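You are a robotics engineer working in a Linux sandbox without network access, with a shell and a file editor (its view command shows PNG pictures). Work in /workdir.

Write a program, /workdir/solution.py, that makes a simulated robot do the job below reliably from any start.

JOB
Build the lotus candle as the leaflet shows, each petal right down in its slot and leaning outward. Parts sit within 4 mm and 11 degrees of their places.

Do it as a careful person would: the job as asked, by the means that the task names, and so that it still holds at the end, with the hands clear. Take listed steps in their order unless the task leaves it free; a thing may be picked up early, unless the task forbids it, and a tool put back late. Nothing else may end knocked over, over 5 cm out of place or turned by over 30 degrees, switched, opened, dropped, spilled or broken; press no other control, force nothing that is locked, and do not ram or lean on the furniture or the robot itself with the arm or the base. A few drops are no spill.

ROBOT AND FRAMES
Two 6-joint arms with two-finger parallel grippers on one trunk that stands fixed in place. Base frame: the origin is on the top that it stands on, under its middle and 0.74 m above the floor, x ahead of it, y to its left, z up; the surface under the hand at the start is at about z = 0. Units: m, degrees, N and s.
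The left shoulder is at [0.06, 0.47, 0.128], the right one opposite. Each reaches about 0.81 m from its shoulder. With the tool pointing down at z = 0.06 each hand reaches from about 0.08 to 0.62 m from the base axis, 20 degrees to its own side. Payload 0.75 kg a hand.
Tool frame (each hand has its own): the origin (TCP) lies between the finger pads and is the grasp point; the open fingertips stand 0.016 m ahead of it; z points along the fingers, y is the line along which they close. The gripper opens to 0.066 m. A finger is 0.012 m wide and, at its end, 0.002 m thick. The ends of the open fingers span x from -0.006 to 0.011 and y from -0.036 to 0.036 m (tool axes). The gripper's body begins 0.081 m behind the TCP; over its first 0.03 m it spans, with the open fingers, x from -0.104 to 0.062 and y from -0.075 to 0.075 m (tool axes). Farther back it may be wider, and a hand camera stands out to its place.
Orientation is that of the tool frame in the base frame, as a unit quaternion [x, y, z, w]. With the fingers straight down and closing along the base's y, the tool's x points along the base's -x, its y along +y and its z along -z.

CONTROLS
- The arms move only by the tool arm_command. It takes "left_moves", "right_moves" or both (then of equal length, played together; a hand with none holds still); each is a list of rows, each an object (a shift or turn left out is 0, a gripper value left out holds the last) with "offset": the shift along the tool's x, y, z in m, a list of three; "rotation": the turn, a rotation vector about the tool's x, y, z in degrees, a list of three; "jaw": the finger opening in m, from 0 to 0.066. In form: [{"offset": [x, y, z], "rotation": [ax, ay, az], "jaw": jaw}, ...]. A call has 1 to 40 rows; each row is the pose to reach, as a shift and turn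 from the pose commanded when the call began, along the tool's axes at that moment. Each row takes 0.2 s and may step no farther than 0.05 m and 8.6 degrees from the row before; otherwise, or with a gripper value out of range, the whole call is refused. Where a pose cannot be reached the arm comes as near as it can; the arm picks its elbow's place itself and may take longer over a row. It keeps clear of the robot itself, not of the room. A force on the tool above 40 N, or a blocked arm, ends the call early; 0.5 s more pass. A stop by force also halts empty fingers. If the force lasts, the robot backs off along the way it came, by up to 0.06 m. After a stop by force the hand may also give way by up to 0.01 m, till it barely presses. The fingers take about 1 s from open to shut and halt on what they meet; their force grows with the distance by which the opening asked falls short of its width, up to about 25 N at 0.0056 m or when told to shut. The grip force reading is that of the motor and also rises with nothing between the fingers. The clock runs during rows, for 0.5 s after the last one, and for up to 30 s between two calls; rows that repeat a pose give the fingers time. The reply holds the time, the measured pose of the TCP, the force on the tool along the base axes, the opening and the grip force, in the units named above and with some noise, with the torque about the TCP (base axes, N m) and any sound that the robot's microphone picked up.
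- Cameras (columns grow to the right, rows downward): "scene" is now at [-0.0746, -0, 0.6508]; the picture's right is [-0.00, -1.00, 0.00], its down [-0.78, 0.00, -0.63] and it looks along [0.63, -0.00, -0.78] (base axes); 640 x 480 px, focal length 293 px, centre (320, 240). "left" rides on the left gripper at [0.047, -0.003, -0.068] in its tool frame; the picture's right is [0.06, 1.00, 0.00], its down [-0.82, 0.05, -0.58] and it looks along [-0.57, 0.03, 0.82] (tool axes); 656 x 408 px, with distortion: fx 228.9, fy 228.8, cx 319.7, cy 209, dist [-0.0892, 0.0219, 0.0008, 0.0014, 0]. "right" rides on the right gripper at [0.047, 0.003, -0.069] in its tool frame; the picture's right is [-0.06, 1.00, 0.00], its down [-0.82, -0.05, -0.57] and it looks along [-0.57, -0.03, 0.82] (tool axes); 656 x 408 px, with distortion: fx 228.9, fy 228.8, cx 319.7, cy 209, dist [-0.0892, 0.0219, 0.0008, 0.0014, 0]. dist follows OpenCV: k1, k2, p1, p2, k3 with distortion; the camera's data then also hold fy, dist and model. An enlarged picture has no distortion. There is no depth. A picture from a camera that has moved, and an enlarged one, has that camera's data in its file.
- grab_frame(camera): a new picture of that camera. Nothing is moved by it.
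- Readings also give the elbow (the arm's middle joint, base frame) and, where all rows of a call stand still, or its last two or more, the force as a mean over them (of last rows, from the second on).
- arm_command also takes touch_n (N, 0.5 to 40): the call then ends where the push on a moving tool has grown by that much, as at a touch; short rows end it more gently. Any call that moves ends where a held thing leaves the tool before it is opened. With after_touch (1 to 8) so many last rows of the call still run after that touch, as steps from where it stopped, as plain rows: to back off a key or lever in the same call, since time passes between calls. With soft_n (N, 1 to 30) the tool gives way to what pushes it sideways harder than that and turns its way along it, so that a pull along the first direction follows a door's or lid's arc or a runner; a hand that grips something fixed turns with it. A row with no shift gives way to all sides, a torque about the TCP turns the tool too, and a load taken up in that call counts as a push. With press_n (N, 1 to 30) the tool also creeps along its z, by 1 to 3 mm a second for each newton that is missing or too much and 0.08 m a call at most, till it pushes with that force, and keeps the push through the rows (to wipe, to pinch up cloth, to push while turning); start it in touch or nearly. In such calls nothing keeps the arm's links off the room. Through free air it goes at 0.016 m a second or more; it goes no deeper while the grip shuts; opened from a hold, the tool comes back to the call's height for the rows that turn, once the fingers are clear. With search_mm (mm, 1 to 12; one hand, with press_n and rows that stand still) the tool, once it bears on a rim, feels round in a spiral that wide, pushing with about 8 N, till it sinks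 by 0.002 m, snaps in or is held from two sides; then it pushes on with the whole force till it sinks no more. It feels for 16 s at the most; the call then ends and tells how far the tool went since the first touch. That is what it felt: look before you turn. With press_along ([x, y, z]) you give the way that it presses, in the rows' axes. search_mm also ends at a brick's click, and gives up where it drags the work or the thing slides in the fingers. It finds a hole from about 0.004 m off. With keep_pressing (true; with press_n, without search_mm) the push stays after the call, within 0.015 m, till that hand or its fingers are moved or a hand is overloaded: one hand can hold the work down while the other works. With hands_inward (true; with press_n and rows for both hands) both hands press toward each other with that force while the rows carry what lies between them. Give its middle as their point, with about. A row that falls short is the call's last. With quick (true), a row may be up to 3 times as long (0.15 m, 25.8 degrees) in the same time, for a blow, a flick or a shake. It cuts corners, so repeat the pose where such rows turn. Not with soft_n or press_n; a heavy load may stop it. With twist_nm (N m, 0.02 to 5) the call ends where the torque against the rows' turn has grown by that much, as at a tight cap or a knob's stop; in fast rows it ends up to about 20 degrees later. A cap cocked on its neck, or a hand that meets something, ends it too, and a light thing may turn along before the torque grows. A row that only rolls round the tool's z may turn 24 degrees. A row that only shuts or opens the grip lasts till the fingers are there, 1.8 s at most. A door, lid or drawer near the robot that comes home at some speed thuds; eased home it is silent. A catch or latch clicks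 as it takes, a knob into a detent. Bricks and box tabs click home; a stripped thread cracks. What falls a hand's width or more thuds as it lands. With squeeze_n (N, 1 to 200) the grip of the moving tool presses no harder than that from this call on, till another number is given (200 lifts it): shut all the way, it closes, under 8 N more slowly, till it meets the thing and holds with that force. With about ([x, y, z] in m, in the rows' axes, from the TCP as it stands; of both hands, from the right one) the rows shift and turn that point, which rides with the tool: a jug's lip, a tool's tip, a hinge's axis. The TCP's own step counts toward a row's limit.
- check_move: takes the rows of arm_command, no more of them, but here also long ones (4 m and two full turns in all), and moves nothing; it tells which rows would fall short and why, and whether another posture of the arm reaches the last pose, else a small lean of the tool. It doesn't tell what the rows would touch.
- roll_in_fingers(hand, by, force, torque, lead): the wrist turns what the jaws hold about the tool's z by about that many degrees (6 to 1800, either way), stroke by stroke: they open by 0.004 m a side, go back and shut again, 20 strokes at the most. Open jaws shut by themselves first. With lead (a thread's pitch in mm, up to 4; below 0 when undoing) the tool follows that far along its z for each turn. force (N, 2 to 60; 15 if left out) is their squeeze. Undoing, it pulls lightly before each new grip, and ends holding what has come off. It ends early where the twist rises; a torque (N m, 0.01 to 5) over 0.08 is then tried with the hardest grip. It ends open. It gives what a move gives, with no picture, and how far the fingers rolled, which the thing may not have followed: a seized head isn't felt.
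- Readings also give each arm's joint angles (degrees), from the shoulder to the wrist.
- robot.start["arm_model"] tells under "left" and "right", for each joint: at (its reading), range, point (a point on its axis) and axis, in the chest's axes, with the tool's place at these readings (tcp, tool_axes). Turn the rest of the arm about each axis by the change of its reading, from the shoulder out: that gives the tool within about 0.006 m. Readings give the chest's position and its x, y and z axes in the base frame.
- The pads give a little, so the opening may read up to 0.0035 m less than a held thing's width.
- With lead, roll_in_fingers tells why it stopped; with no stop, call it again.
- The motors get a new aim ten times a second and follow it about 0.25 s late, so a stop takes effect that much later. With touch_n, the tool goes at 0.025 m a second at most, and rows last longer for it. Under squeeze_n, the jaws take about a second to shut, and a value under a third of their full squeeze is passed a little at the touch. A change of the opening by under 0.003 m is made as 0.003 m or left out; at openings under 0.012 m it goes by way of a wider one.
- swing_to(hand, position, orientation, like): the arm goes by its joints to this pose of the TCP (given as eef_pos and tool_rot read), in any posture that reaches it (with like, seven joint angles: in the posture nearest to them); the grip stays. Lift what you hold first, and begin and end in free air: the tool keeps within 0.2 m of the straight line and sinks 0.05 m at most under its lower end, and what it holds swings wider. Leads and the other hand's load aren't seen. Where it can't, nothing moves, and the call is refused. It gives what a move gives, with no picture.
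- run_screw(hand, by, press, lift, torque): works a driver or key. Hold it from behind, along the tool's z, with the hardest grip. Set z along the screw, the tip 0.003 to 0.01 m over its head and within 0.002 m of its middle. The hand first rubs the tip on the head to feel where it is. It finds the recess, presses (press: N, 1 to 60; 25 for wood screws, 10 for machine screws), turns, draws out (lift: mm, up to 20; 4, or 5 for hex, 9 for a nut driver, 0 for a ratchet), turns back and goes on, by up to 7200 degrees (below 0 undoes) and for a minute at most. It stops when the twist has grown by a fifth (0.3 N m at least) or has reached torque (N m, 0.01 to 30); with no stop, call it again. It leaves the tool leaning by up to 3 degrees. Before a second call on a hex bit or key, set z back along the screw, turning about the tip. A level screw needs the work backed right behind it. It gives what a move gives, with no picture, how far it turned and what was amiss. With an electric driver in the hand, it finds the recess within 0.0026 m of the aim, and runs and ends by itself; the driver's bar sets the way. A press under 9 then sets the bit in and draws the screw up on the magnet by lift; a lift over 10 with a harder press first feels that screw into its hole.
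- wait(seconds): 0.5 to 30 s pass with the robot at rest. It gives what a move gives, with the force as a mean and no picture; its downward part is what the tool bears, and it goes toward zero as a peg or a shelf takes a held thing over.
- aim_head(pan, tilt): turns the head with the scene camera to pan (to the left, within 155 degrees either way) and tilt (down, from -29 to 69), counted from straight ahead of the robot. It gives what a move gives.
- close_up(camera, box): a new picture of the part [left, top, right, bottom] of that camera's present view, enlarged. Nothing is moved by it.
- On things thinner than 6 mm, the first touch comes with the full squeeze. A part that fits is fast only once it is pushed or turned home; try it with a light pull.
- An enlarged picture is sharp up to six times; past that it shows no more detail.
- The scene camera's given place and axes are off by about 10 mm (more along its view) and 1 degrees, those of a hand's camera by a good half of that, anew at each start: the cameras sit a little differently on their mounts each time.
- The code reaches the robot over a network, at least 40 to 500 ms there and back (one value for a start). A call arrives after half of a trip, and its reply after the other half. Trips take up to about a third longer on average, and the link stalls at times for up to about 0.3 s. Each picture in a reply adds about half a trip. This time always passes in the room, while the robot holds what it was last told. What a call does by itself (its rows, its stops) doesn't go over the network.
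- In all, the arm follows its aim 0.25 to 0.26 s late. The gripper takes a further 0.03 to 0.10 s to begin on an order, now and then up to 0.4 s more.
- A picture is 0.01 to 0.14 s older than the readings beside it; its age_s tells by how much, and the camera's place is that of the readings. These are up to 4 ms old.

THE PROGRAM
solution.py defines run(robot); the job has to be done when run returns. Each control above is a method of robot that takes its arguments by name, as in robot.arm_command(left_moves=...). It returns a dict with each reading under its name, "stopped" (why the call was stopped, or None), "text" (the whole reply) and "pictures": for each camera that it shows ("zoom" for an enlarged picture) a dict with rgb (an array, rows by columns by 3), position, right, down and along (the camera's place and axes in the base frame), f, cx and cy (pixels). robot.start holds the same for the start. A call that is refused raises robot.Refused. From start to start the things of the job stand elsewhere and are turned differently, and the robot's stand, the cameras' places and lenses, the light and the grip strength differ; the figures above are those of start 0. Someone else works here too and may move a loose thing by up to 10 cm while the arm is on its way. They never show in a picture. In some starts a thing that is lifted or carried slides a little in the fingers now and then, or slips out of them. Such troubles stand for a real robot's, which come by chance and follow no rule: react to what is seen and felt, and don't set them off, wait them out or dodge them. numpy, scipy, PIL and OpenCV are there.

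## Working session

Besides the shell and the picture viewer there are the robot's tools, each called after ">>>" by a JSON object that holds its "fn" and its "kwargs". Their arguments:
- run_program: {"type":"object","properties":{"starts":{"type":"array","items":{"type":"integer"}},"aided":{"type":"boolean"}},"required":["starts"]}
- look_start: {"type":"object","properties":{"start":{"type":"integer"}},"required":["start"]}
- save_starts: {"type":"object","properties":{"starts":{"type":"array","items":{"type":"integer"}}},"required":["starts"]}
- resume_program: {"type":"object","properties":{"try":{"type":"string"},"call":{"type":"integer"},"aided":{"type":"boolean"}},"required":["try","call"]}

Start 0 reads:
time_s: 0.0
left_eef_pos: [0.3166, 0.1593, 0.2225]
left_tool_rot: [0.001, 1.0, 0.004, -0.004]
left_contact_force: [-0.2, 0.6, -0.2]
left_wrist_torque: [-0.01, 0.02, 0.0]
left_opening: 0.0659
left_grasp_force: 0.1
left_joint angles: [50.4, 8.9, 0.0, 79.7, 0.1, 92.1, 50.3]
left_elbow: [0.1268, 0.3889, 0.4149]
right_eef_pos: [0.3325, -0.123, 0.2213]
right_tool_rot: [0.0, 1.0, -0.006, -0.005]
right_contact_force: [-0.2, 0.0, 1.0]
right_wrist_torque: [0.02, 0.01, 0.0]
right_opening: 0.0659
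right_grasp_force: 0.0
right_joint angles: [51.9, 17.1, 0.0, 68.4, 0.0, 95.4, 51.8]
right_elbow: [0.1499, -0.3561, 0.397]
chest position: [0.0, -0.0002, 0.1281]
chest axes: [[1.0, -0.0002, 0.0], [0.0002, 1.0, 0.0], [0.0, 0.0, 1.0]]
head pan, tilt: [0.0, 51.1]
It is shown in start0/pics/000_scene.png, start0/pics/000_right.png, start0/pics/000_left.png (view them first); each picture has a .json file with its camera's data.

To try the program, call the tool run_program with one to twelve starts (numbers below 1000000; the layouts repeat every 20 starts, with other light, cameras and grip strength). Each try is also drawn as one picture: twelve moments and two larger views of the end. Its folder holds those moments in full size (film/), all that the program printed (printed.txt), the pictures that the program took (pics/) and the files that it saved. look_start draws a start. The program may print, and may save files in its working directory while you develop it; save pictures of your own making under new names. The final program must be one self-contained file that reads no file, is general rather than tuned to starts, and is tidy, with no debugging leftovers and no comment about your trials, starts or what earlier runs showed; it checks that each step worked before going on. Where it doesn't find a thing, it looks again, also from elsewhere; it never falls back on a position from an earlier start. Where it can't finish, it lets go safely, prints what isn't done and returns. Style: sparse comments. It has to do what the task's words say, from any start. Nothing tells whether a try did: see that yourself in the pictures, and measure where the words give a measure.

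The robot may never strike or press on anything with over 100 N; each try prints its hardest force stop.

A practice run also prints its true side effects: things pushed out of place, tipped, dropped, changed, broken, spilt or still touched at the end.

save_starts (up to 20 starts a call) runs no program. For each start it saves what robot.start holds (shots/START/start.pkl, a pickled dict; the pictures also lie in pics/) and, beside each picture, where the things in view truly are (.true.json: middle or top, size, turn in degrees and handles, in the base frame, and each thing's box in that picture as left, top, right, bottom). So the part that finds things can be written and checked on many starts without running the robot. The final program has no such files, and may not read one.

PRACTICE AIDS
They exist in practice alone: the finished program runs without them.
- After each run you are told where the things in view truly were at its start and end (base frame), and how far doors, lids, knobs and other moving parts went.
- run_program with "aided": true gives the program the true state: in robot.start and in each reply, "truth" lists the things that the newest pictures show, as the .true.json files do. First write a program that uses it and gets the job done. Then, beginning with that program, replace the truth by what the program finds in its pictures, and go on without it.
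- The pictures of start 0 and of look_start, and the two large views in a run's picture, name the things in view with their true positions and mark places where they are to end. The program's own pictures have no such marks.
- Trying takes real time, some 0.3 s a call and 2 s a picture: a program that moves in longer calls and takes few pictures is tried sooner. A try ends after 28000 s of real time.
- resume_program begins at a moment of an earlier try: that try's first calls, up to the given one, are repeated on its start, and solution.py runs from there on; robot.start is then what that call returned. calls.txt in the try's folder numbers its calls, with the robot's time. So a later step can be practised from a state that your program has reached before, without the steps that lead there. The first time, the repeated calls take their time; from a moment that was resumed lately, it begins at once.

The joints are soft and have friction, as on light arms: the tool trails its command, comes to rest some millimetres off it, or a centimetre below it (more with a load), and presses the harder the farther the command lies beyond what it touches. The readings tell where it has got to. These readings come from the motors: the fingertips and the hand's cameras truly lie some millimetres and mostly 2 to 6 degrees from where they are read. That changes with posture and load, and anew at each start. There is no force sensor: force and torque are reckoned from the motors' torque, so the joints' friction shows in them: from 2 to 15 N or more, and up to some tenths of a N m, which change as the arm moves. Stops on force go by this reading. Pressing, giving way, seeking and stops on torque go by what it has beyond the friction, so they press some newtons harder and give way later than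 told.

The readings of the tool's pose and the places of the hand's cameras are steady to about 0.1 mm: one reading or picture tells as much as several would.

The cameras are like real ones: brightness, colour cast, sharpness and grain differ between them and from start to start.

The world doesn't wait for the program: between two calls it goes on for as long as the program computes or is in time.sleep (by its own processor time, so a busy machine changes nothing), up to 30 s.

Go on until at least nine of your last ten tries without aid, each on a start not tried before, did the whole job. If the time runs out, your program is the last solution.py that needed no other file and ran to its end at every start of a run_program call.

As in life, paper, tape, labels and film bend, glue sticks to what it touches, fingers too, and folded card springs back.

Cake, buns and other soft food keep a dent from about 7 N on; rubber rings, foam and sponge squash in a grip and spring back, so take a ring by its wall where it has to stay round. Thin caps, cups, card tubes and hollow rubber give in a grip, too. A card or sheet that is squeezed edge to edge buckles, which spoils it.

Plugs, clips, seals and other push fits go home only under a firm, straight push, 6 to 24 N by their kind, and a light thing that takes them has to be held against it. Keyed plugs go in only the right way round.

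```bash
cd /workdir; ls -laR . | head -60; nproc; free -g; python3 -c "import cv2, scipy, numpy; print(cv2.__version__, scipy.__version__, numpy.__version__)"; pip list 2>/dev/null | head -80
```

```text
.:
total 16
drwxr-xr-x  4 agent agent 4096 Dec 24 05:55 .
drwxr-xr-x 22 root  root  4096 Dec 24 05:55 ..
drwxr-xr-x  2 agent agent 4096 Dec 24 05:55 pics
drwxr-xr-x  3 agent agent 4096 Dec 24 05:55 start0

./pics:
total 8
drwxr-xr-x 2 agent agent 4096 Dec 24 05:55 .
drwxr-xr-x 4 agent agent 4096 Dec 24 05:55 ..

./start0:
total 12
drwxr-xr-x 3 agent agent 4096 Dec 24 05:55 .
drwxr-xr-x 4 agent agent 4096 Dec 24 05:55 ..
drwxr-xr-x 2 agent agent 4096 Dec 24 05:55 pics

./start0/pics:
total 1152
drwxr-xr-x 2 agent agent   4096 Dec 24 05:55 .
drwxr-xr-x 3 agent agent   4096 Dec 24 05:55 ..
-rw-r--r-- 1 agent agent    276 Jan  1  1970 000_left.json
-rw-r--r-- 1 agent agent 386588 Jan  1  1970 000_left.png
-rw-r--r-- 1 agent agent    278 Jan  1  1970 000_right.json
-rw-r--r-- 1 agent agent 378404 Jan  1  1970 000_right.png
-rw-r--r-- 1 agent agent    195 Jan  1  1970 000_scene.json
-rw-r--r-- 1 agent agent 386578 Jan  1  1970 000_scene.png
2
               total        used        free      shared  buff/cache   available
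Mem:               3           0           3           0           0           3
Swap:              0           0           0
4.12.0 1.16.1 2.3.5
```

View /workdir/start0/pics/000_scene.png

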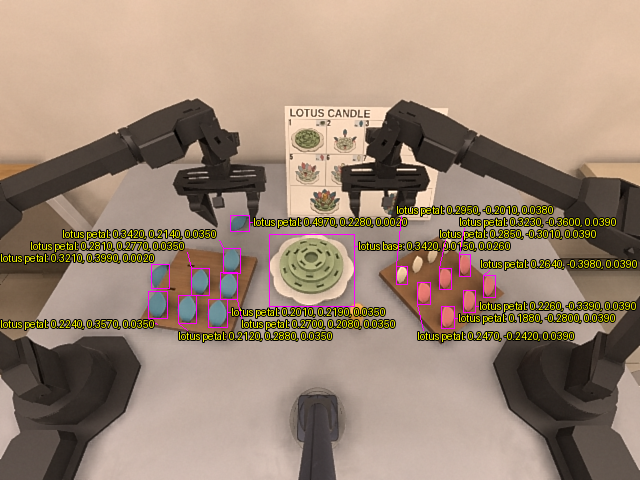

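View /workdir/start0/pics/000_right.png

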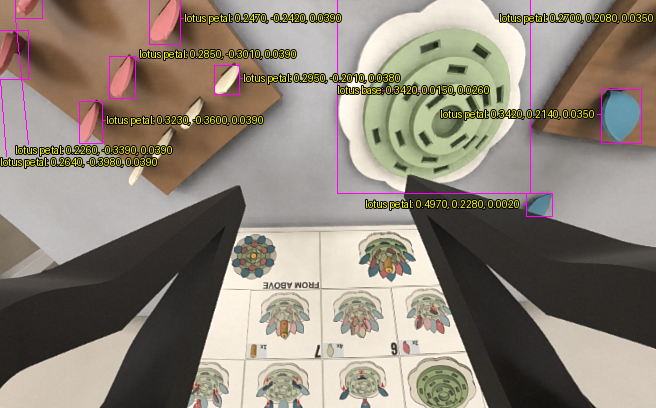

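View /workdir/start0/pics/000_left.png

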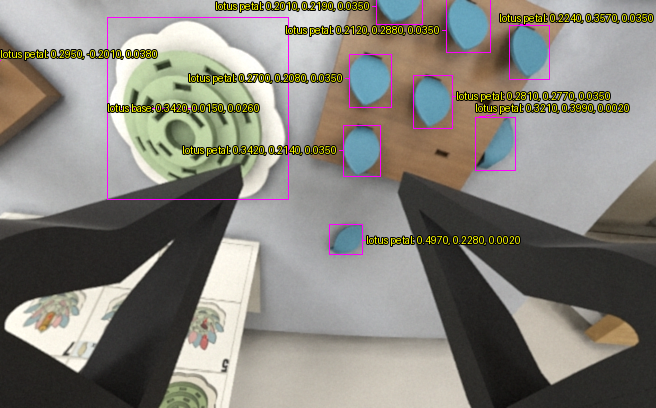

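>>> {"fn": "save_starts", "kwargs": {"starts": [0,1,2,3,4,5,6,7,8,9,10,11,12,13,14,15,16,17,18,19]}}

```text
shots/0: start.pkl, pics/000_scene.true.json, pics/000_right.true.json, pics/000_left.true.json
shots/1: start.pkl, pics/000_scene.true.json, pics/000_right.true.json, pics/000_left.true.json
shots/2: start.pkl, pics/000_scene.true.json, pics/000_right.true.json, pics/000_left.true.json
shots/3: start.pkl, pics/000_scene.true.json, pics/000_right.true.json, pics/000_left.true.json
shots/4: start.pkl, pics/000_scene.true.json, pics/000_right.true.json, pics/000_left.true.json
shots/5: start.pkl, pics/000_scene.true.json, pics/000_right.true.json, pics/000_left.true.json
shots/6: start.pkl, pics/000_scene.true.json, pics/000_right.true.json, pics/000_left.true.json
shots/7: start.pkl, pics/000_scene.true.json, pics/000_right.true.json, pics/000_left.true.json
shots/8: start.pkl, pics/000_scene.true.json, pics/000_right.true.json, pics/000_left.true.json
shots/9: start.pkl, pics/000_scene.true.json, pics/000_right.true.json, pics/000_left.true.json
shots/10: start.pkl, pics/000_scene.true.json, pics/000_right.true.json, pics/000_left.true.json
shots/11: start.pkl, pics/000_scene.true.json, pics/000_right.true.json, pics/000_left.true.json
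shots/12: start.pkl, pics/000_scene.true.json, pics/000_right.true.json, pics/000_left.true.json
shots/13: start.pkl, pics/000_scene.true.json, pics/000_right.true.json, pics/000_left.true.json
shots/14: start.pkl, pics/000_scene.true.json, pics/000_right.true.json, pics/000_left.true.json
shots/15: start.pkl, pics/000_scene.true.json, pics/000_right.true.json, pics/000_left.true.json
shots/16: start.pkl, pics/000_scene.true.json, pics/000_right.true.json, pics/000_left.true.json
shots/17: start.pkl, pics/000_scene.true.json, pics/000_right.true.json, pics/000_left.true.json
shots/18: start.pkl, pics/000_scene.true.json, pics/000_right.true.json, pics/000_left.true.json
shots/19: start.pkl, pics/000_scene.true.json, pics/000_right.true.json, pics/000_left.true.json
```

```bash
cd /workdir; cat shots/0/pics/000_scene.true.json; echo; python3 -c "
import pickle
s=pickle.load(open('shots/0/start.pkl','rb'))
for k,v in s.items():
    if k=='pictures':
        for c,p in v.items(): print(c,{a:(b.shape if hasattr(b,'shape') and a=='rgb' else b) for a,b in p.items()})
    else: print(k,':',v)
"
```

```text
{"time_s": 0.0, "things": [{"name": "lotus base", "centre": [0.342, 0.015, 0.026], "size": [0.218, 0.218, 0.052], "yaw": -94.0, "tilt": 0, "foot_top_z": [0.0, 0.052], "box": [269, 234, 354, 306]}, {"name": "lotus petal", "centre": [0.224, 0.357, 0.035], "size": [0.041, 0.043, 0.056], "yaw": -99.0, "tilt": 4, "foot_top_z": [0.006, 0.064], "box": [148, 291, 167, 318]}, {"name": "lotus petal", "centre": [0.212, 0.288, 0.035], "size": [0.041, 0.043, 0.056], "yaw": -99.0, "tilt": 4, "foot_top_z": [0.006, 0.064], "box": [178, 295, 196, 323]}, {"name": "lotus petal", "centre": [0.201, 0.219, 0.035], "size": [0.041, 0.043, 0.056], "yaw": -99.0, "tilt": 4, "foot_top_z": [0.006, 0.064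], "box": [208, 299, 227, 327]}, {"name": "lotus petal", "centre": [0.321, 0.399, 0.002], "size": [0.041, 0.043, 0.056], "yaw": 84.0, "tilt": 54, "foot_top_z": [-0.032, 0.036], "box": [151, 264, 169, 288]}, {"name": "lotus petal", "centre": [0.281, 0.277, 0.035], "size": [0.041, 0.043, 0.056], "yaw": -99.0, "tilt": 4, "foot_top_z": [0.006, 0.064], "box": [191, 268, 209, 295]}, {"name": "lotus petal", "centre": [0.27, 0.208, 0.035], "size": [0.041, 0.043, 0.056], "yaw": -99.0, "tilt": 4, "foot_top_z": [0.006, 0.064], "box": [220, 272, 237, 299]}, {"name": "lotus petal", "centre": [0.497, 0.228, 0.002], "size": [0.041, 0.043, 0.056], "yaw": 56.0, "tilt": 54, "foot_top_z": [-0.032, 0.036], "box": [230, 215, 249, 231]}, {"name": "lotus petal", "centre": [0.342, 0.214, 0.035], "size": [0.041, 0.043, 0.056], "yaw": -99.0, "tilt": 4, "foot_top_z": [0.006, 0.064], "box": [223, 248, 240, 273]}, {"name": "lotus petal", "centre": [0.188, -0.28, 0.039], "size": [0.037, 0.028, 0.062], "yaw": -57.0, "tilt": 4, "foot_top_z": [0.007, 0.071], "box": [441, 306, 454, 328]}, {"name": "lotus petal", "centre": [0.226, -0.339, 0.039], "size": [0.037, 0.028, 0.062], "yaw": -57.0, "tilt": 4, "foot_top_z": [0.007, 0.071], "box": [463, 290, 475, 312]}, {"name": "lotus petal", "centre": [0.264, -0.398, 0.039], "size": [0.037, 0.028, 0.062], "yaw": -57.0, "tilt": 4, "foot_top_z": [0.007, 0.071], "box": [483, 275, 495, 297]}, {"name": "lotus petal", "centre": [0.247, -0.242, 0.039], "size": [0.037, 0.028, 0.062], "yaw": -57.0, "tilt": 4, "foot_top_z": [0.007, 0.071], "box": [417, 282, 430, 304]}, {"name": "lotus petal", "centre": [0.285, -0.301, 0.039], "size": [0.037, 0.028, 0.062], "yaw": -57.0, "tilt": 4, "foot_top_z": [0.007, 0.071], "box": [439, 268, 451, 289]}, {"name": "lotus petal", "centre":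 [0.323, -0.36, 0.039], "size": [0.037, 0.028, 0.062], "yaw": -57.0, "tilt": 4, "foot_top_z": [0.007, 0.071], "box": [459, 254, 470, 276]}, {"name": "lotus petal", "centre": [0.295, -0.201, 0.038], "size": [0.031, 0.014, 0.061], "yaw": -57.0, "tilt": 4, "foot_top_z": [0.007, 0.069], "box": [396, 266, 407, 284]}]}
stopped : None
text : time_s: 0.0
left_eef_pos: [0.3166, 0.1593, 0.2225]
left_tool_rot: [0.001, 1.0, 0.004, -0.004]
left_contact_force: [-0.2, 0.6, -0.2]
left_wrist_torque: [-0.01, 0.02, 0.0]
left_opening: 0.0659
left_grasp_force: 0.1
left_joint angles: [50.4, 8.9, 0.0, 79.7, 0.1, 92.1, 50.3]
left_elbow: [0.1268, 0.3889, 0.4149]
right_eef_pos: [0.3325, -0.123, 0.2213]
right_tool_rot: [0.0, 1.0, -0.006, -0.005]
right_contact_force: [-0.2, 0.0, 1.0]
right_wrist_torque: [0.02, 0.01, 0.0]
right_opening: 0.0659
right_grasp_force: 0.0
right_joint angles: [51.9, 17.1, 0.0, 68.4, 0.0, 95.4, 51.8]
right_elbow: [0.1499, -0.3561, 0.397]
chest position: [0.0, -0.0002, 0.1281]
chest axes: [[1.0, -0.0002, 0.0], [0.0002, 1.0, 0.0], [0.0, 0.0, 1.0]]
head pan, tilt: [0.0, 51.1]
time_s : 0.0
left_eef_pos : [0.3166, 0.1593, 0.2225]
left_tool_rot : [0.001, 1.0, 0.004, -0.004]
left_contact_force : [-0.2, 0.6, -0.2]
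left_wrist_torque : [-0.01, 0.02, 0.0]
left_opening : 0.0659
left_grasp_force : 0.1
left_joint angles : [50.4, 8.9, 0.0, 79.7, 0.1, 92.1, 50.3]
left_elbow : [0.1268, 0.3889, 0.4149]
right_eef_pos : [0.3325, -0.123, 0.2213]
right_tool_rot : [0.0, 1.0, -0.006, -0.005]
right_contact_force : [-0.2, 0.0, 1.0]
right_wrist_torque : [0.02, 0.01, 0.0]
right_opening : 0.0659
right_grasp_force : 0.0
right_joint angles : [51.9, 17.1, 0.0, 68.4, 0.0, 95.4, 51.8]
right_elbow : [0.1499, -0.3561, 0.397]
chest position : [0.0, -0.0002, 0.1281]
chest axes : [[1.0, -0.0002, 0.0], [0.0002, 1.0, 0.0], [0.0, 0.0, 1.0]]
head pan, tilt : [0.0, 51.1]
scene {'position': array([-0.0746, -0.    ,  0.6508]), 'right': array([-5.e-04, -1.e+00,  0.e+00]), 'down': array([-7.785e-01,  4.000e-04, -6.276e-01]), 'along': array([ 6.276e-01, -3.000e-04, -7.785e-01]), 'f': 292.7, 'cx': 320.0, 'cy': 240.0, 'age_s': 0.028, 'rgb': (480, 640, 3)}
right {'position': array([ 0.2853, -0.1195,  0.2908]), 'right': array([ 0.059 ,  0.9982, -0.0134]), 'down': array([ 0.8221, -0.0411,  0.5677]), 'along': array([ 0.5662, -0.0445, -0.8231]), 'f': 228.9, 'cx': 319.7, 'cy': 209.0, 'fy': 228.8, 'dist': array([-0.0892,  0.0219,  0.0008,  0.0014,  0.    ]), 'model': 'radial', 'age_s': 0.033, 'rgb': (408, 656, 3)}
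left {'position': array([0.2704, 0.1555, 0.2913]), 'right': array([-0.0591,  0.9982,  0.0079]), 'down': array([0.8217, 0.0443, 0.5683]), 'along': array([ 0.5669,  0.0401, -0.8228]), 'f': 228.9, 'cx': 319.7, 'cy': 209.0, 'fy': 228.8, 'dist': array([-0.0892,  0.0219,  0.0008,  0.0014,  0.    ]), 'model': 'radial', 'age_s': 0.047, 'rgb': (408, 656, 3)}
arm_model : {'left': {'at': [50.43, 8.93, 0.0, 79.71, 0.09, 92.08, 50.34], 'range': [[-175.0, 175.0], [-104.0, 70.0], [0.0, 0.0], [2.0, 178.0], [-175.0, 175.0], [-105.0, 126.0], [-175.0, 175.0]], 'point': [[0.06, 0.47, -0.048], [0.06, 0.47, 0.0], [0.06, 0.47, 0.0], [0.1271, 0.3888, 0.2872], [0.2545, 0.2346, 0.2919], [0.3182, 0.1576, 0.2943], [0.3173, 0.1585, 0.1896]], 'axis': [[0.0, 0.0, -1.0], [0.7708, 0.637, 0.0], [0.0, 0.0, 0.0], [0.7708, 0.637, 0.0], [-0.6369, 0.7706, -0.0238], [0.7708, 0.637, -0.0015], [0.0091, -0.0086, 0.9999]], 'slides': [False, False, False, False, False, False, False], 'tcp': [0.3165, 0.1593, 0.0946], 'tool_axes': [[-1.0, 0.0008, 0.0083], [0.0008, 1.0, 0.0086], [-0.0083, 0.0086, -0.9999]]}, 'right': {'at': [51.87, 17.09, 0.0, 68.37, 0.03, 95.44, 51.79], 'range': [[-175.0, 175.0], [-104.0, 70.0], [0.0, 0.0], [2.0, 178.0], [-175.0, 175.0], [-105.0, 126.0], [-175.0, 175.0]], 'point': [[0.06, -0.47, -0.048], [0.06, -0.47, 0.0], [0.06, -0.47, 0.0], [0.1496, -0.3559, 0.2693], [0.2727, -0.1991, 0.2851], [0.3342, -0.1206, 0.2931], [0.3332, -0.1219, 0.1883]], 'axis': [[0.0, 0.0, 1.0], [-0.7866, 0.6175, 0.0], [0.0, 0.0, 0.0], [-0.7866, 0.6175, 0.0], [0.6155, 0.7841, 0.0793], [-0.7866, 0.6174, 0.0005], [-0.0099, -0.0119, -0.9999]], 'slides': [False, False, False, False, False, False, False], 'tcp': [0.3323, -0.123, 0.0933], 'tool_axes': [[-1.0, -0.0006, 0.0092], [-0.0007, 0.9999, -0.0119], [-0.0091, -0.0119, -0.9999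]]}}
```

```bash
cd /workdir; mkdir -p v; python3 -c "
from PIL import Image
for g in range(2):
    W=Image.new('RGB',(640*3,300*4))
    for i in range(10):
        im=Image.open(f'shots/{g*10+i}/pics/000_scene.png').crop((0,90,640,390))
        W.paste(im,((i%3)*640,(i//3)*300))
    W.save(f'v/all{g}.png')
"
```

```text
(no output)
```

View /workdir/v/all0.png

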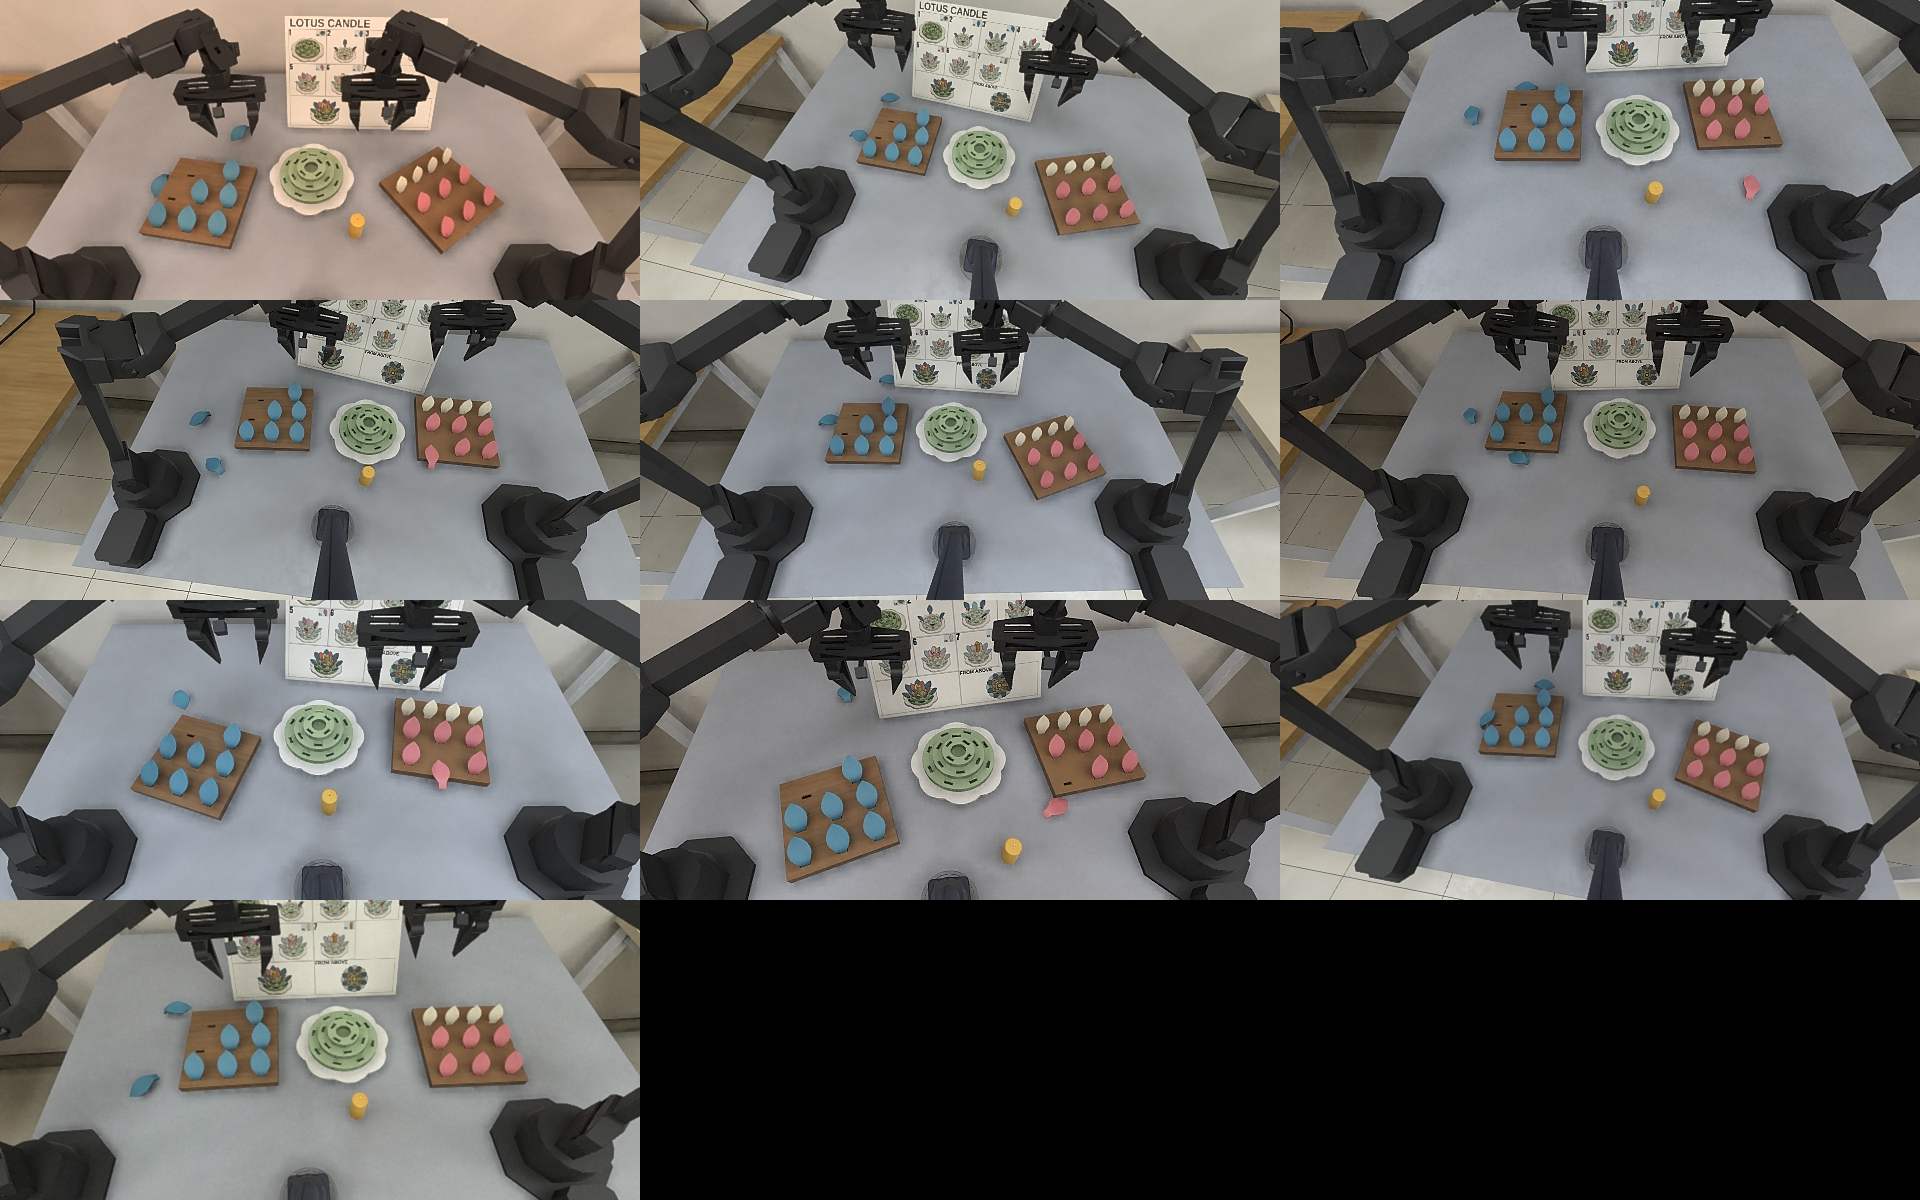

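View /workdir/v/all1.png

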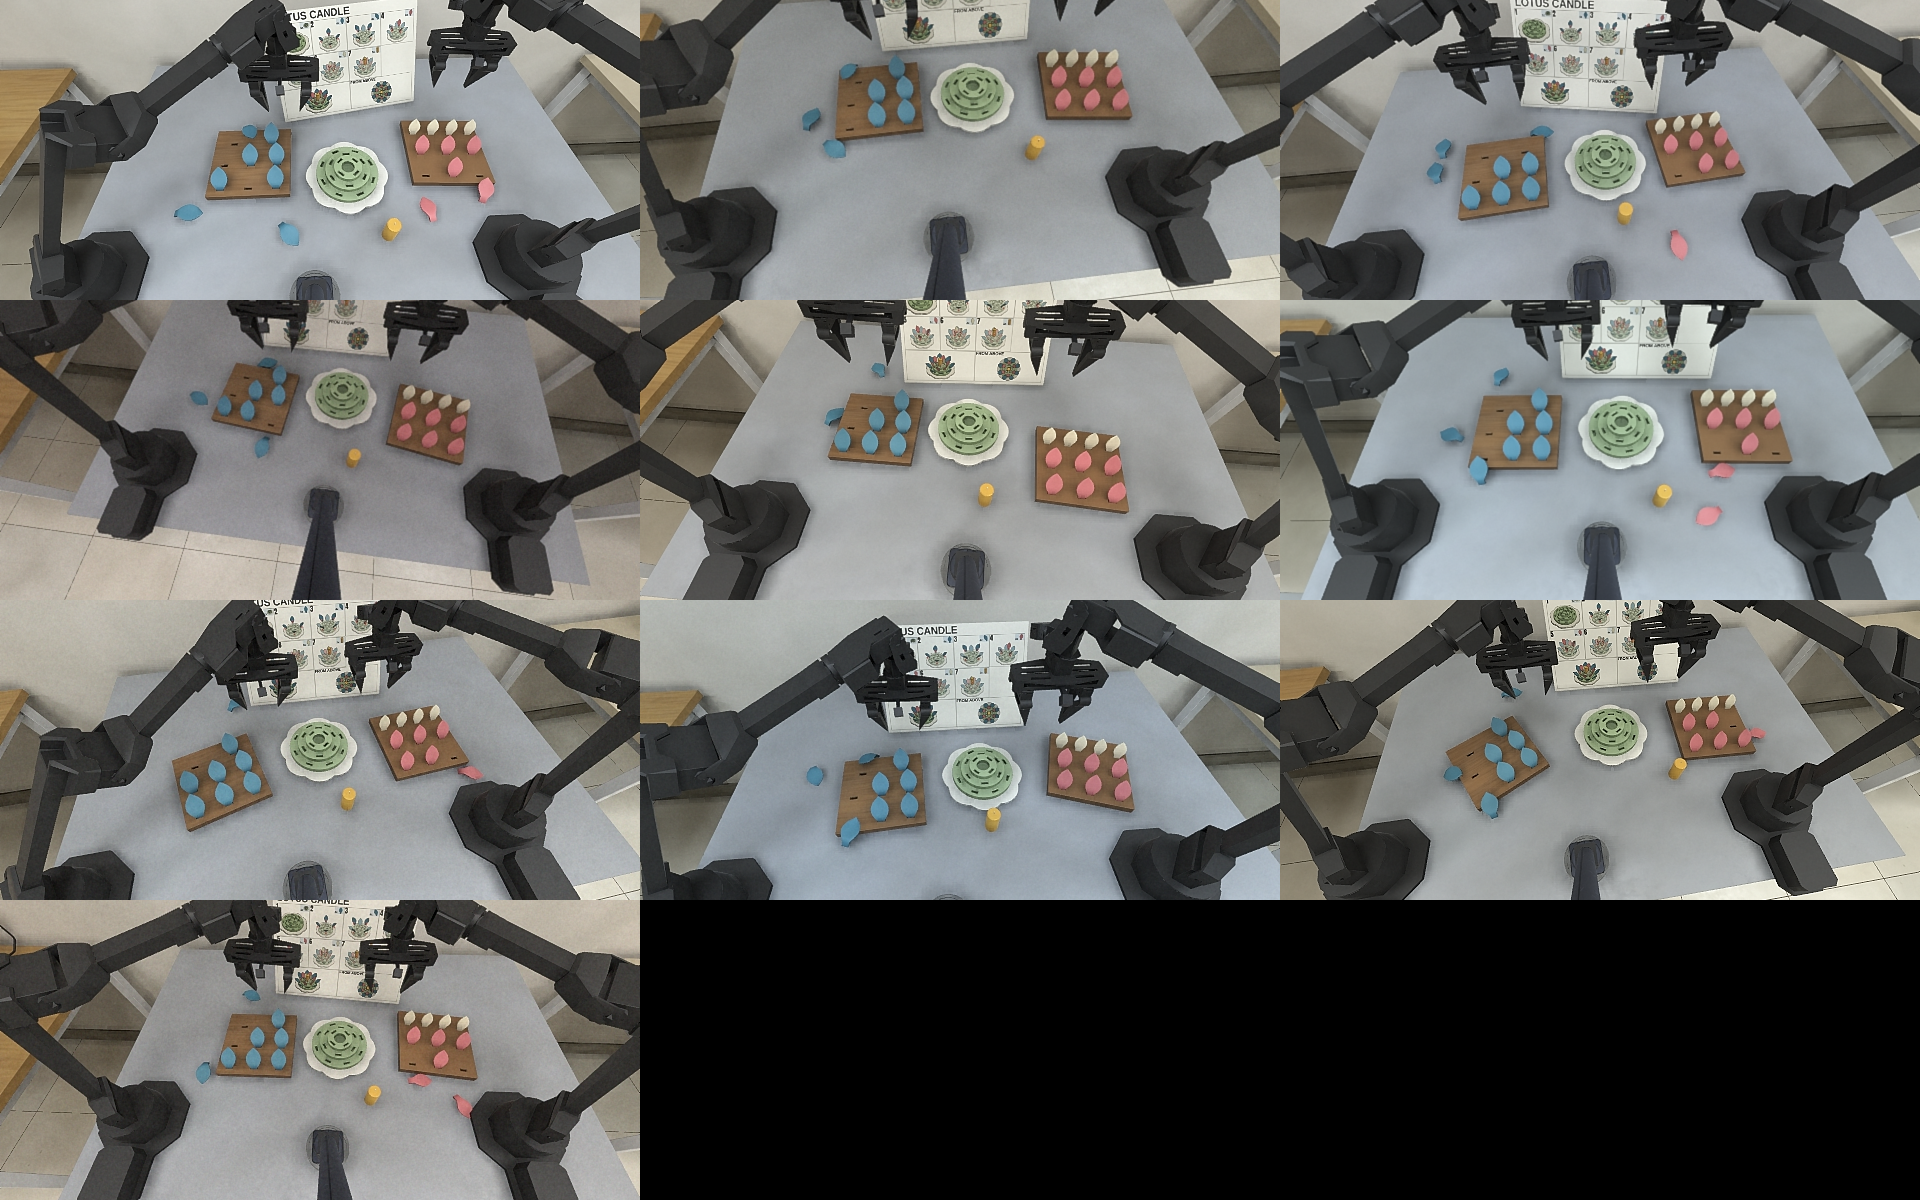

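```bash
cd /workdir; python3 -c "
import json,pickle
for i in range(20):
    s=pickle.load(open(f'shots/{i}/start.pkl','rb'))
    p=s['pictures']['scene']
    seen={}
    for c in ['scene','left','right']:
        for t in json.load(open(f'shots/{i}/pics/000_{c}.true.json'))['things']:
            seen[(t['name'],tuple(t['centre']))]=t
    print('==',i,p['position'],p['f'],s['head pan, tilt'],s['chest position'],s['left_eef_pos'],s['right_eef_pos'],len(seen), s['pictures']['left']['f'])
    for t in seen.values():
        if t['tilt']>10 or t['name']!='lotus petal': print('   ',t['name'],t['centre'],t['size'],t['yaw'],t['tilt'],t['foot_top_z'])
"
cat > solution.py <<'E'
import numpy as np
from scipy.spatial.transform import Rotation as R
from PIL import Image

def run(robot):
    s=robot.start
    print([m for m in dir(robot) if not m.startswith('_')])
    rows=lambda d:[{"offset":[0,d*k/8,0]} for k in range(1,9)]
    r=robot.arm_command(left_moves=rows(0.2),right_moves=rows(-0.2))
    print(r['text']); print(r.keys(), r['pictures'].keys())
    r=robot.grab_frame(camera='scene')
    print(r['text'])
    for i,box in enumerate([[280,100,455,231],[280,100,370,168],[360,100,450,168],[280,150,370,218],[360,150,450,218],[260,230,366,310],[140,240,260,330],[375,230,510,345],[215,205,265,243],[330,295,380,333]]):
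        r=robot.close_up(camera='scene',box=box)
        p=r['pictures']['zoom']
        print(r['time_s'],{k:(v.shape if k=='rgb' else v) for k,v in p.items()})
    print(r['text'])
E
```

```text
== 0 [-0.0746 -0.      0.6508] 292.7 [0.0, 51.1] [0.0, -0.0002, 0.1281] [0.3166, 0.1593, 0.2225] [0.3325, -0.123, 0.2213] 16 228.9
    lotus base [0.342, 0.015, 0.026] [0.218, 0.218, 0.052] -94.0 0 [0.0, 0.052]
    lotus petal [0.321, 0.399, 0.002] [0.041, 0.043, 0.056] 84.0 54 [-0.032, 0.036]
    lotus petal [0.497, 0.228, 0.002] [0.041, 0.043, 0.056] 56.0 54 [-0.032, 0.036]
== 1 [-0.0858  0.015   0.64  ] 245.7 [11.4, 58.9] [-0.0001, -0.0002, 0.1279] [0.3205, 0.2686, 0.291] [0.3449, -0.0822, 0.2207] 16 228.9
    lotus base [0.286, 0.048, 0.026] [0.218, 0.218, 0.052] -81.0 0 [0.0, 0.052]
    lotus petal [0.288, 0.437, 0.002] [0.041, 0.043, 0.056] 177.0 54 [-0.032, 0.036]
    lotus petal [0.463, 0.396, 0.002] [0.041, 0.043, 0.056] -161.0 54 [-0.032, 0.036]
== 2 [-0.0895  0.0027  0.6352] 281.2 [2.2, 62.6] [0.0001, -0.0001, 0.1279] [0.3454, 0.0804, 0.2213] [0.3668, -0.2017, 0.2224] 16 228.9
    lotus base [0.311, -0.083, 0.026] [0.218, 0.218, 0.052] -95.0 0 [0.0, 0.052]
    lotus petal [0.349, 0.36, 0.002] [0.041, 0.043, 0.056] -65.0 54 [-0.032, 0.036]
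    lotus petal [0.443, 0.228, 0.002] [0.041, 0.043, 0.056] -3.0 54 [-0.032, 0.036]
    lotus petal [0.157, -0.344, 0.002] [0.037, 0.028, 0.062] -111.0 69 [-0.022, 0.027]
== 3 [-0.0914  0.0082  0.634 ] 250.8 [6.7, 63.6] [-0.0, 0.0001, 0.1279] [0.3411, 0.0954, 0.221] [0.378, -0.2319, 0.2227] 16 228.9
    lotus base [0.287, -0.074, 0.026] [0.218, 0.218, 0.052] -88.0 0 [0.0, 0.052]
    lotus petal [0.132, 0.338, 0.002] [0.041, 0.043, 0.056] -32.0 54 [-0.032, 0.036]
    lotus petal [0.277, 0.429, 0.002] [0.041, 0.043, 0.056] 41.0 54 [-0.032, 0.036]
    lotus petal [0.215, -0.245, 0.021] [0.037, 0.028, 0.062] -91.0 59 [-0.009, 0.05]
== 4 [-0.0863 -0.0017  0.638 ] 247.5 [-1.4, 60.4] [-0.0002, -0.0001, 0.1281] [0.3213, 0.1505, 0.263] [0.3435, -0.0856, 0.2212] 16 228.9
    lotus base [0.333, 0.007, 0.026] [0.218, 0.218, 0.052] -95.0 0 [0.0, 0.052]
    lotus petal [0.382, 0.392, 0.002] [0.041, 0.043, 0.056] -165.0 54 [-0.032, 0.036]
    lotus petal [0.552, 0.226, 0.004] [0.041, 0.043, 0.056] 179.0 51 [-0.031, 0.038]
== 5 [-0.0865  0.0044  0.638 ] 252.6 [3.4, 60.4] [0.0001, 0.0, 0.1279] [0.312, 0.168, 0.2657] [0.3308, -0.1269, 0.2544] 16 228.9
    lotus base [0.345, -0.021, 0.026] [0.218, 0.218, 0.052] -95.0 0 [0.0, 0.052]
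    lotus petal [0.224, 0.263, 0.002] [0.041, 0.043, 0.056] -19.0 54 [-0.032, 0.036]
    lotus petal [0.369, 0.447, 0.002] [0.041, 0.043, 0.056] -62.0 54 [-0.032, 0.036]
== 6 [-8.440e-02 -2.000e-04  6.399e-01] 313.7 [-0.1, 58.9] [-0.0, 0.0001, 0.128] [0.3281, 0.1347, 0.2752] [0.2626, -0.1222, 0.2809] 16 228.9
    lotus base [0.347, 0.004, 0.026] [0.218, 0.218, 0.052] -92.0 0 [0.0, 0.052]
    lotus petal [0.466, 0.361, 0.002] [0.041, 0.043, 0.056] 115.0 54 [-0.032, 0.036]
    lotus petal [0.233, -0.262, 0.021] [0.037, 0.028, 0.062] -92.0 59 [-0.009, 0.05]
== 7 [-0.0828 -0.0085  0.642 ] 321.0 [-6.3, 57.4] [-0.0002, 0.0001, 0.1278] [0.3369, 0.1095, 0.222] [0.3088, -0.1735, 0.2454] 16 228.9
    lotus base [0.297, -0.04, 0.026] [0.218, 0.218, 0.052] -90.0 0 [0.0, 0.052]
    lotus petal [0.535, 0.241, 0.002] [0.041, 0.043, 0.056] -72.0 54 [-0.032, 0.036]
    lotus petal [0.164, -0.236, 0.002] [0.037, 0.028, 0.062] -152.0 69 [-0.022, 0.027]
== 8 [-0.087   0.0124  0.6383] 262.9 [9.6, 60.1] [-0.0002, 0.0001, 0.128] [0.2954, 0.1951, 0.2731] [0.3341, -0.1179, 0.2436] 16 228.9
    lotus base [0.287, 0.015, 0.026] [0.218, 0.218, 0.052] -89.0 0 [0.0, 0.052]
    lotus petal [0.305, 0.399, 0.019] [0.041, 0.043, 0.056] -132.0 25 [-0.018, 0.055]
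    lotus petal [0.476, 0.278, 0.002] [0.041, 0.043, 0.056] -174.0 54 [-0.032, 0.036]
== 9 [-0.083  -0.0068  0.6415] 321.3 [-5.1, 57.7] [0.0001, -0.0001, 0.1279] [0.3423, 0.0933, 0.2457] [0.3448, -0.2374, 0.2667] 16 228.9
    lotus base [0.335, -0.095, 0.026] [0.218, 0.218, 0.052] -84.0 0 [0.0, 0.052]
    lotus petal [0.255, 0.348, 0.002] [0.041, 0.043, 0.056] 42.0 54 [-0.032, 0.036]
    lotus petal [0.47, 0.311, 0.002] [0.041, 0.043, 0.056] -172.0 54 [-0.032, 0.036]
== 10 [-0.0795 -0.0047  0.6452] 276.8 [-3.4, 55.1] [-0.0, -0.0, 0.1279] [0.3506, 0.0528, 0.221] [0.3718, -0.3091, 0.2555] 16 228.9
    lotus base [0.29, -0.094, 0.026] [0.218, 0.218, 0.052] -90.0 0 [0.0, 0.052]
    lotus petal [0.14, 0.057, 0.002] [0.041, 0.043, 0.056] 129.0 54 [-0.032, 0.036]
    lotus petal [0.202, 0.304, 0.002] [0.041, 0.043, 0.056] 180.0 54 [-0.032, 0.036]
    lotus petal [0.439, 0.175, 0.019] [0.041, 0.043, 0.056] 118.0 39 [-0.018, 0.056]
    lotus petal [0.189, -0.288, 0.002] [0.037, 0.028, 0.062] -82.0 69 [-0.022, 0.027]
    lotus petal [0.227, -0.441, 0.015] [0.037, 0.028, 0.062] -114.0 44 [-0.017, 0.048]
== 11 [-0.0919 -0.0085  0.6335] 289.6 [-7.2, 64.0] [0.0, -0.0001, 0.1278] [0.3458, 0.0765, 0.2483] [0.3244, -0.2645, 0.2804] 16 228.9
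    lotus base [0.355, -0.092, 0.026] [0.218, 0.218, 0.052] -92.0 0 [0.0, 0.052]
    lotus petal [0.24, 0.255, 0.002] [0.041, 0.043, 0.056] 140.0 54 [-0.032, 0.036]
    lotus petal [0.333, 0.319, 0.002] [0.041, 0.043, 0.056] -107.0 54 [-0.032, 0.036]
    lotus petal [0.461, 0.226, 0.019] [0.041, 0.043, 0.056] 69.0 39 [-0.018, 0.056]
== 12 [-0.0827 -0.0088  0.6422] 268.9 [-6.5, 57.3] [0.0, 0.0001, 0.1281] [0.3247, 0.1424, 0.2538] [0.2984, -0.1909, 0.2833] 16 228.9
    lotus base [0.29, -0.061, 0.026] [0.218, 0.218, 0.052] -95.0 0 [0.0, 0.052]
    lotus petal [0.311, 0.387, 0.002] [0.041, 0.043, 0.056] -70.0 54 [-0.032, 0.036]
    lotus petal [0.387, 0.382, 0.002] [0.041, 0.043, 0.056] -84.0 54 [-0.032, 0.036]
    lotus petal [0.413, 0.109, 0.002] [0.041, 0.043, 0.056] -179.0 54 [-0.032, 0.036]
    lotus petal [0.06, -0.201, 0.002] [0.037, 0.028, 0.062] 93.0 69 [-0.022, 0.027]
== 13 [-0.0991  0.0081  0.6281] 240.3 [7.6, 68.8] [-0.0001, -0.0, 0.128] [0.32, 0.1522, 0.2222] [0.3239, -0.144, 0.2224] 16 228.9
    lotus base [0.338, -0.015, 0.026] [0.218, 0.218, 0.052] -84.0 0 [0.0, 0.052]
    lotus petal [0.145, 0.191, 0.002] [0.041, 0.043, 0.056] 78.0 54 [-0.032, 0.036]
    lotus petal [0.278, 0.418, 0.002] [0.041, 0.043, 0.056] 154.0 54 [-0.032, 0.036]
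    lotus petal [0.437, 0.237, 0.002] [0.041, 0.043, 0.056] -150.0 54 [-0.032, 0.036]
== 14 [-0.0847  0.0074  0.6399] 286.3 [5.6, 59.0] [-0.0, 0.0001, 0.128] [0.2948, 0.1976, 0.3025] [0.3269, -0.1363, 0.275] 16 228.9
    lotus base [0.356, 0.019, 0.026] [0.218, 0.218, 0.052] -86.0 0 [0.0, 0.052]
    lotus petal [0.373, 0.395, 0.002] [0.041, 0.043, 0.056] -115.0 54 [-0.032, 0.036]
    lotus petal [0.564, 0.315, 0.002] [0.041, 0.043, 0.056] -56.0 54 [-0.032, 0.036]
== 15 [-0.0892 -0.0011  0.6354] 290.9 [-0.8, 62.4] [0.0, -0.0, 0.1281] [0.3464, 0.0764, 0.221] [0.3128, -0.1671, 0.2841] 16 228.9
    lotus base [0.29, -0.05, 0.026] [0.218, 0.218, 0.052] -98.0 0 [0.0, 0.052]
    lotus petal [0.179, 0.286, 0.017] [0.041, 0.043, 0.056] -80.0 26 [-0.017, 0.052]
    lotus petal [0.281, 0.383, 0.002] [0.041, 0.043, 0.056] -20.0 54 [-0.032, 0.036]
    lotus petal [0.477, 0.284, 0.002] [0.041, 0.043, 0.056] -104.0 54 [-0.032, 0.036]
    lotus petal [0.177, -0.288, 0.002] [0.037, 0.028, 0.062] -168.0 69 [-0.022, 0.027]
    lotus petal [0.071, -0.237, 0.002] [0.037, 0.028, 0.062] 27.0 69 [-0.022, 0.027]
== 16 [-0.0821 -0.0164  0.6439] 268.7 [-11.9, 56.0] [-0.0001, 0.0001, 0.1278] [0.352, 0.0402, 0.2205] [0.3559, -0.2199, 0.2227] 16 228.9
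    lotus base [0.35, -0.088, 0.026] [0.218, 0.218, 0.052] -99.0 0 [0.0, 0.052]
    lotus petal [0.569, 0.14, 0.002] [0.041, 0.043, 0.056] -134.0 54 [-0.032, 0.036]
    lotus petal [0.195, -0.476, 0.002] [0.037, 0.028, 0.062] 158.0 69 [-0.022, 0.027]
== 17 [-0.0757 -0.0065  0.6498] 278.1 [-4.4, 51.9] [0.0, 0.0001, 0.128] [0.3468, 0.0732, 0.2221] [0.2902, -0.2036, 0.2847] 16 228.9
    lotus base [0.346, -0.11, 0.026] [0.218, 0.218, 0.052] -91.0 0 [0.0, 0.052]
    lotus petal [0.203, 0.217, 0.019] [0.041, 0.043, 0.056] -107.0 39 [-0.018, 0.056]
    lotus petal [0.377, 0.345, 0.002] [0.041, 0.043, 0.056] 113.0 54 [-0.032, 0.036]
    lotus petal [0.411, 0.202, 0.019] [0.041, 0.043, 0.056] 58.0 29 [-0.02, 0.058]
== 18 [-0.0851 -0.011   0.6398] 257.3 [-8.4, 58.9] [-0.0, -0.0001, 0.1281] [0.3446, 0.0831, 0.2213] [0.2944, -0.1974, 0.2807] 16 228.9
    lotus base [0.34, -0.114, 0.026] [0.218, 0.218, 0.052] -97.0 0 [0.0, 0.052]
    lotus petal [0.165, 0.225, 0.017] [0.041, 0.043, 0.056] -76.0 26 [-0.017, 0.052]
    lotus petal [0.266, 0.329, 0.016] [0.041, 0.043, 0.056] 165.0 29 [-0.02, 0.053]
    lotus petal [0.548, 0.183, 0.002] [0.041, 0.043, 0.056] -173.0 54 [-0.032, 0.036]
    lotus petal [0.277, -0.549, 0.002] [0.037, 0.028, 0.062] -177.0 69 [-0.022, 0.027]
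== 19 [-0.0859  0.0031  0.6384] 243.7 [2.4, 60.1] [0.0, 0.0003, 0.128] [0.3233, 0.146, 0.2224] [0.33, -0.1283, 0.2222] 16 228.9
    lotus base [0.293, -0.029, 0.026] [0.218, 0.218, 0.052] -95.0 0 [0.0, 0.052]
    lotus petal [0.194, 0.355, 0.002] [0.041, 0.043, 0.056] 94.0 54 [-0.032, 0.036]
    lotus petal [0.487, 0.271, 0.002] [0.041, 0.043, 0.056] 159.0 54 [-0.032, 0.036]
    lotus petal [0.19, -0.256, 0.002] [0.037, 0.028, 0.062] -177.0 69 [-0.022, 0.027]
    lotus petal [0.119, -0.357, 0.002] [0.037, 0.028, 0.062] 114.0 69 [-0.022, 0.027]
```

>>> {"fn": "run_program", "kwargs": {"starts": [0], "aided": true}}

```text
start 0: the program crashed; ended at 2 s after 3 calls; force stops 0; side effects: none; picture: runs/002_start0/film.png
truly, at the start (base frame, m): lotus base middle [0.342, 0.015, 0.026], turned -94.0 degrees; lotus petal middle [0.224, 0.357, 0.035], turned -99.0 degrees; lotus petal middle [0.212, 0.288, 0.035], turned -99.0 degrees; lotus petal middle [0.201, 0.219, 0.035], turned -99.0 degrees; lotus petal middle [0.321, 0.399, 0.002], turned 84.0 degrees; lotus petal middle [0.281, 0.277, 0.035], turned -99.0 degrees; lotus petal middle [0.27, 0.208, 0.035], turned -99.0 degrees; lotus petal middle [0.497, 0.228, 0.002], turned 56.0 degrees; lotus petal middle [0.342, 0.214, 0.035], turned -99.0 degrees; lotus petal middle [0.188, -0.28, 0.039], turned -57.0 degrees; lotus petal middle [0.226, -0.339, 0.039], turned -57.0 degrees; lotus petal middle [0.264, -0.398, 0.039], turned -57.0 degrees; lotus petal middle [0.247, -0.242, 0.039], turned -57.0 degrees; lotus petal middle [0.285, -0.301, 0.039], turned -57.0 degrees; lotus petal middle [0.323, -0.36, 0.039], turned -57.0 degrees; lotus petal middle [0.295, -0.201, 0.038], turned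 -57.0 degrees
truly, at the end (base frame, m): lotus base middle [0.342, 0.015, 0.026], turned -94.0 degrees; lotus petal middle [0.224, 0.357, 0.035], turned -99.0 degrees; lotus petal middle [0.212, 0.288, 0.035], turned -99.0 degrees; lotus petal middle [0.201, 0.219, 0.035], turned -99.0 degrees; lotus petal middle [0.321, 0.399, 0.002], turned 84.0 degrees; lotus petal middle [0.281, 0.277, 0.035], turned -99.0 degrees; lotus petal middle [0.27, 0.208, 0.035], turned -99.0 degrees; lotus petal middle [0.497, 0.228, 0.002], turned 56.0 degrees; lotus petal middle [0.342, 0.214, 0.035], turned -99.0 degrees; lotus petal middle [0.188, -0.28, 0.039], turned -57.0 degrees; lotus petal middle [0.226, -0.339, 0.039], turned -57.0 degrees; lotus petal middle [0.264, -0.398, 0.039], turned -57.0 degrees; lotus petal middle [0.247, -0.242, 0.039], turned -57.0 degrees; lotus petal middle [0.285, -0.301, 0.039], turned -57.0 degrees; lotus petal middle [0.323, -0.36, 0.039], turned -57.0 degrees; lotus petal middle [0.295, -0.201, 0.038], turned -57.0 degrees
['Refused', 'start']
time_s: 2.2
left_eef_pos: [0.3194, 0.3565, 0.2213]
left_tool_rot: [0.001, 1.0, 0.002, -0.01]
left_contact_force: [10.4, -6.1, 4.8]
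left_wrist_torque: [0.04, -0.12, 0.01]
left_opening: 0.0659
left_grasp_force: 0.1
left_joint angles: [23.4, -13.6, 0.0, 106.0, 0.3, 88.8, 23.2]
left_elbow: [0.0481, 0.4749, 0.434]
right_eef_pos: [0.3331, -0.3206, 0.2221]
right_tool_rot: [-0.001, 1.0, -0.005, -0.008]
right_contact_force: [8.3, 5.5, 4.7]
right_wrist_torque: [-0.18, 0.16, -0.02]
right_opening: 0.0659
right_grasp_force: 0.1
right_joint angles: [28.7, -8.4, 0.0, 100.6, -0.1, 88.9, 28.6]
right_elbow: [0.0731, -0.463, 0.434]
left joints allow a turn about the tool's z of: [190.0, -150.0]
right joints allow a turn about the tool's z of: [140.0, -200.0]
chest position: [0.0, -0.0002, 0.1281]
chest axes: [[1.0, 0.0, 0.0], [0.0, 1.0, 0.0], [0.0, 0.0, 1.0]]
head pan, tilt: [0.0, 51.1]
dict_keys(['stopped', 'text', 'time_s', 'left_eef_pos', 'left_tool_rot', 'left_contact_force', 'left_wrist_torque', 'left_opening', 'left_grasp_force', 'left_joint angles', 'left_elbow', 'right_eef_pos', 'right_tool_rot', 'right_contact_force', 'right_wrist_torque', 'right_opening', 'right_grasp_force', 'right_joint angles', 'right_elbow', "left joints allow a turn about the tool's z of", "right joints allow a turn about the tool's z of", 'chest position', 'chest axes', 'head pan, tilt', 'truth', 'pictures']) dict_keys([])
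taken
Traceback (most recent call last):
  File "solution.py", line 16, in run
    print(r['time_s'],{k:(v.shape if k=='rgb' else v) for k,v in p.items()})
          ~^^^^^^^^^^
KeyError: 'time_s'
```

```bash
cd /workdir; sed -i "s/print(r\['time_s'\],{k/print({k/" solution.py; ls -R runs
```

```text
runs:
002_start0

runs/002_start0:
calls.txt
film
film.png
pics
printed.txt
solution.py

runs/002_start0/film:
00_0s.png
01_0s.png
02_0s.png
03_2s.png
04_2s.png
05_2s.png
06_2s.png
07_2s.png
08_2s.png
09_2s.png
10_2s.png
11_2s.png

runs/002_start0/pics:
000_left.json
000_left.png
000_right.json
000_right.png
000_scene.json
000_scene.png
002_scene.json
002_scene.png
003_zoom.json
003_zoom.png
```

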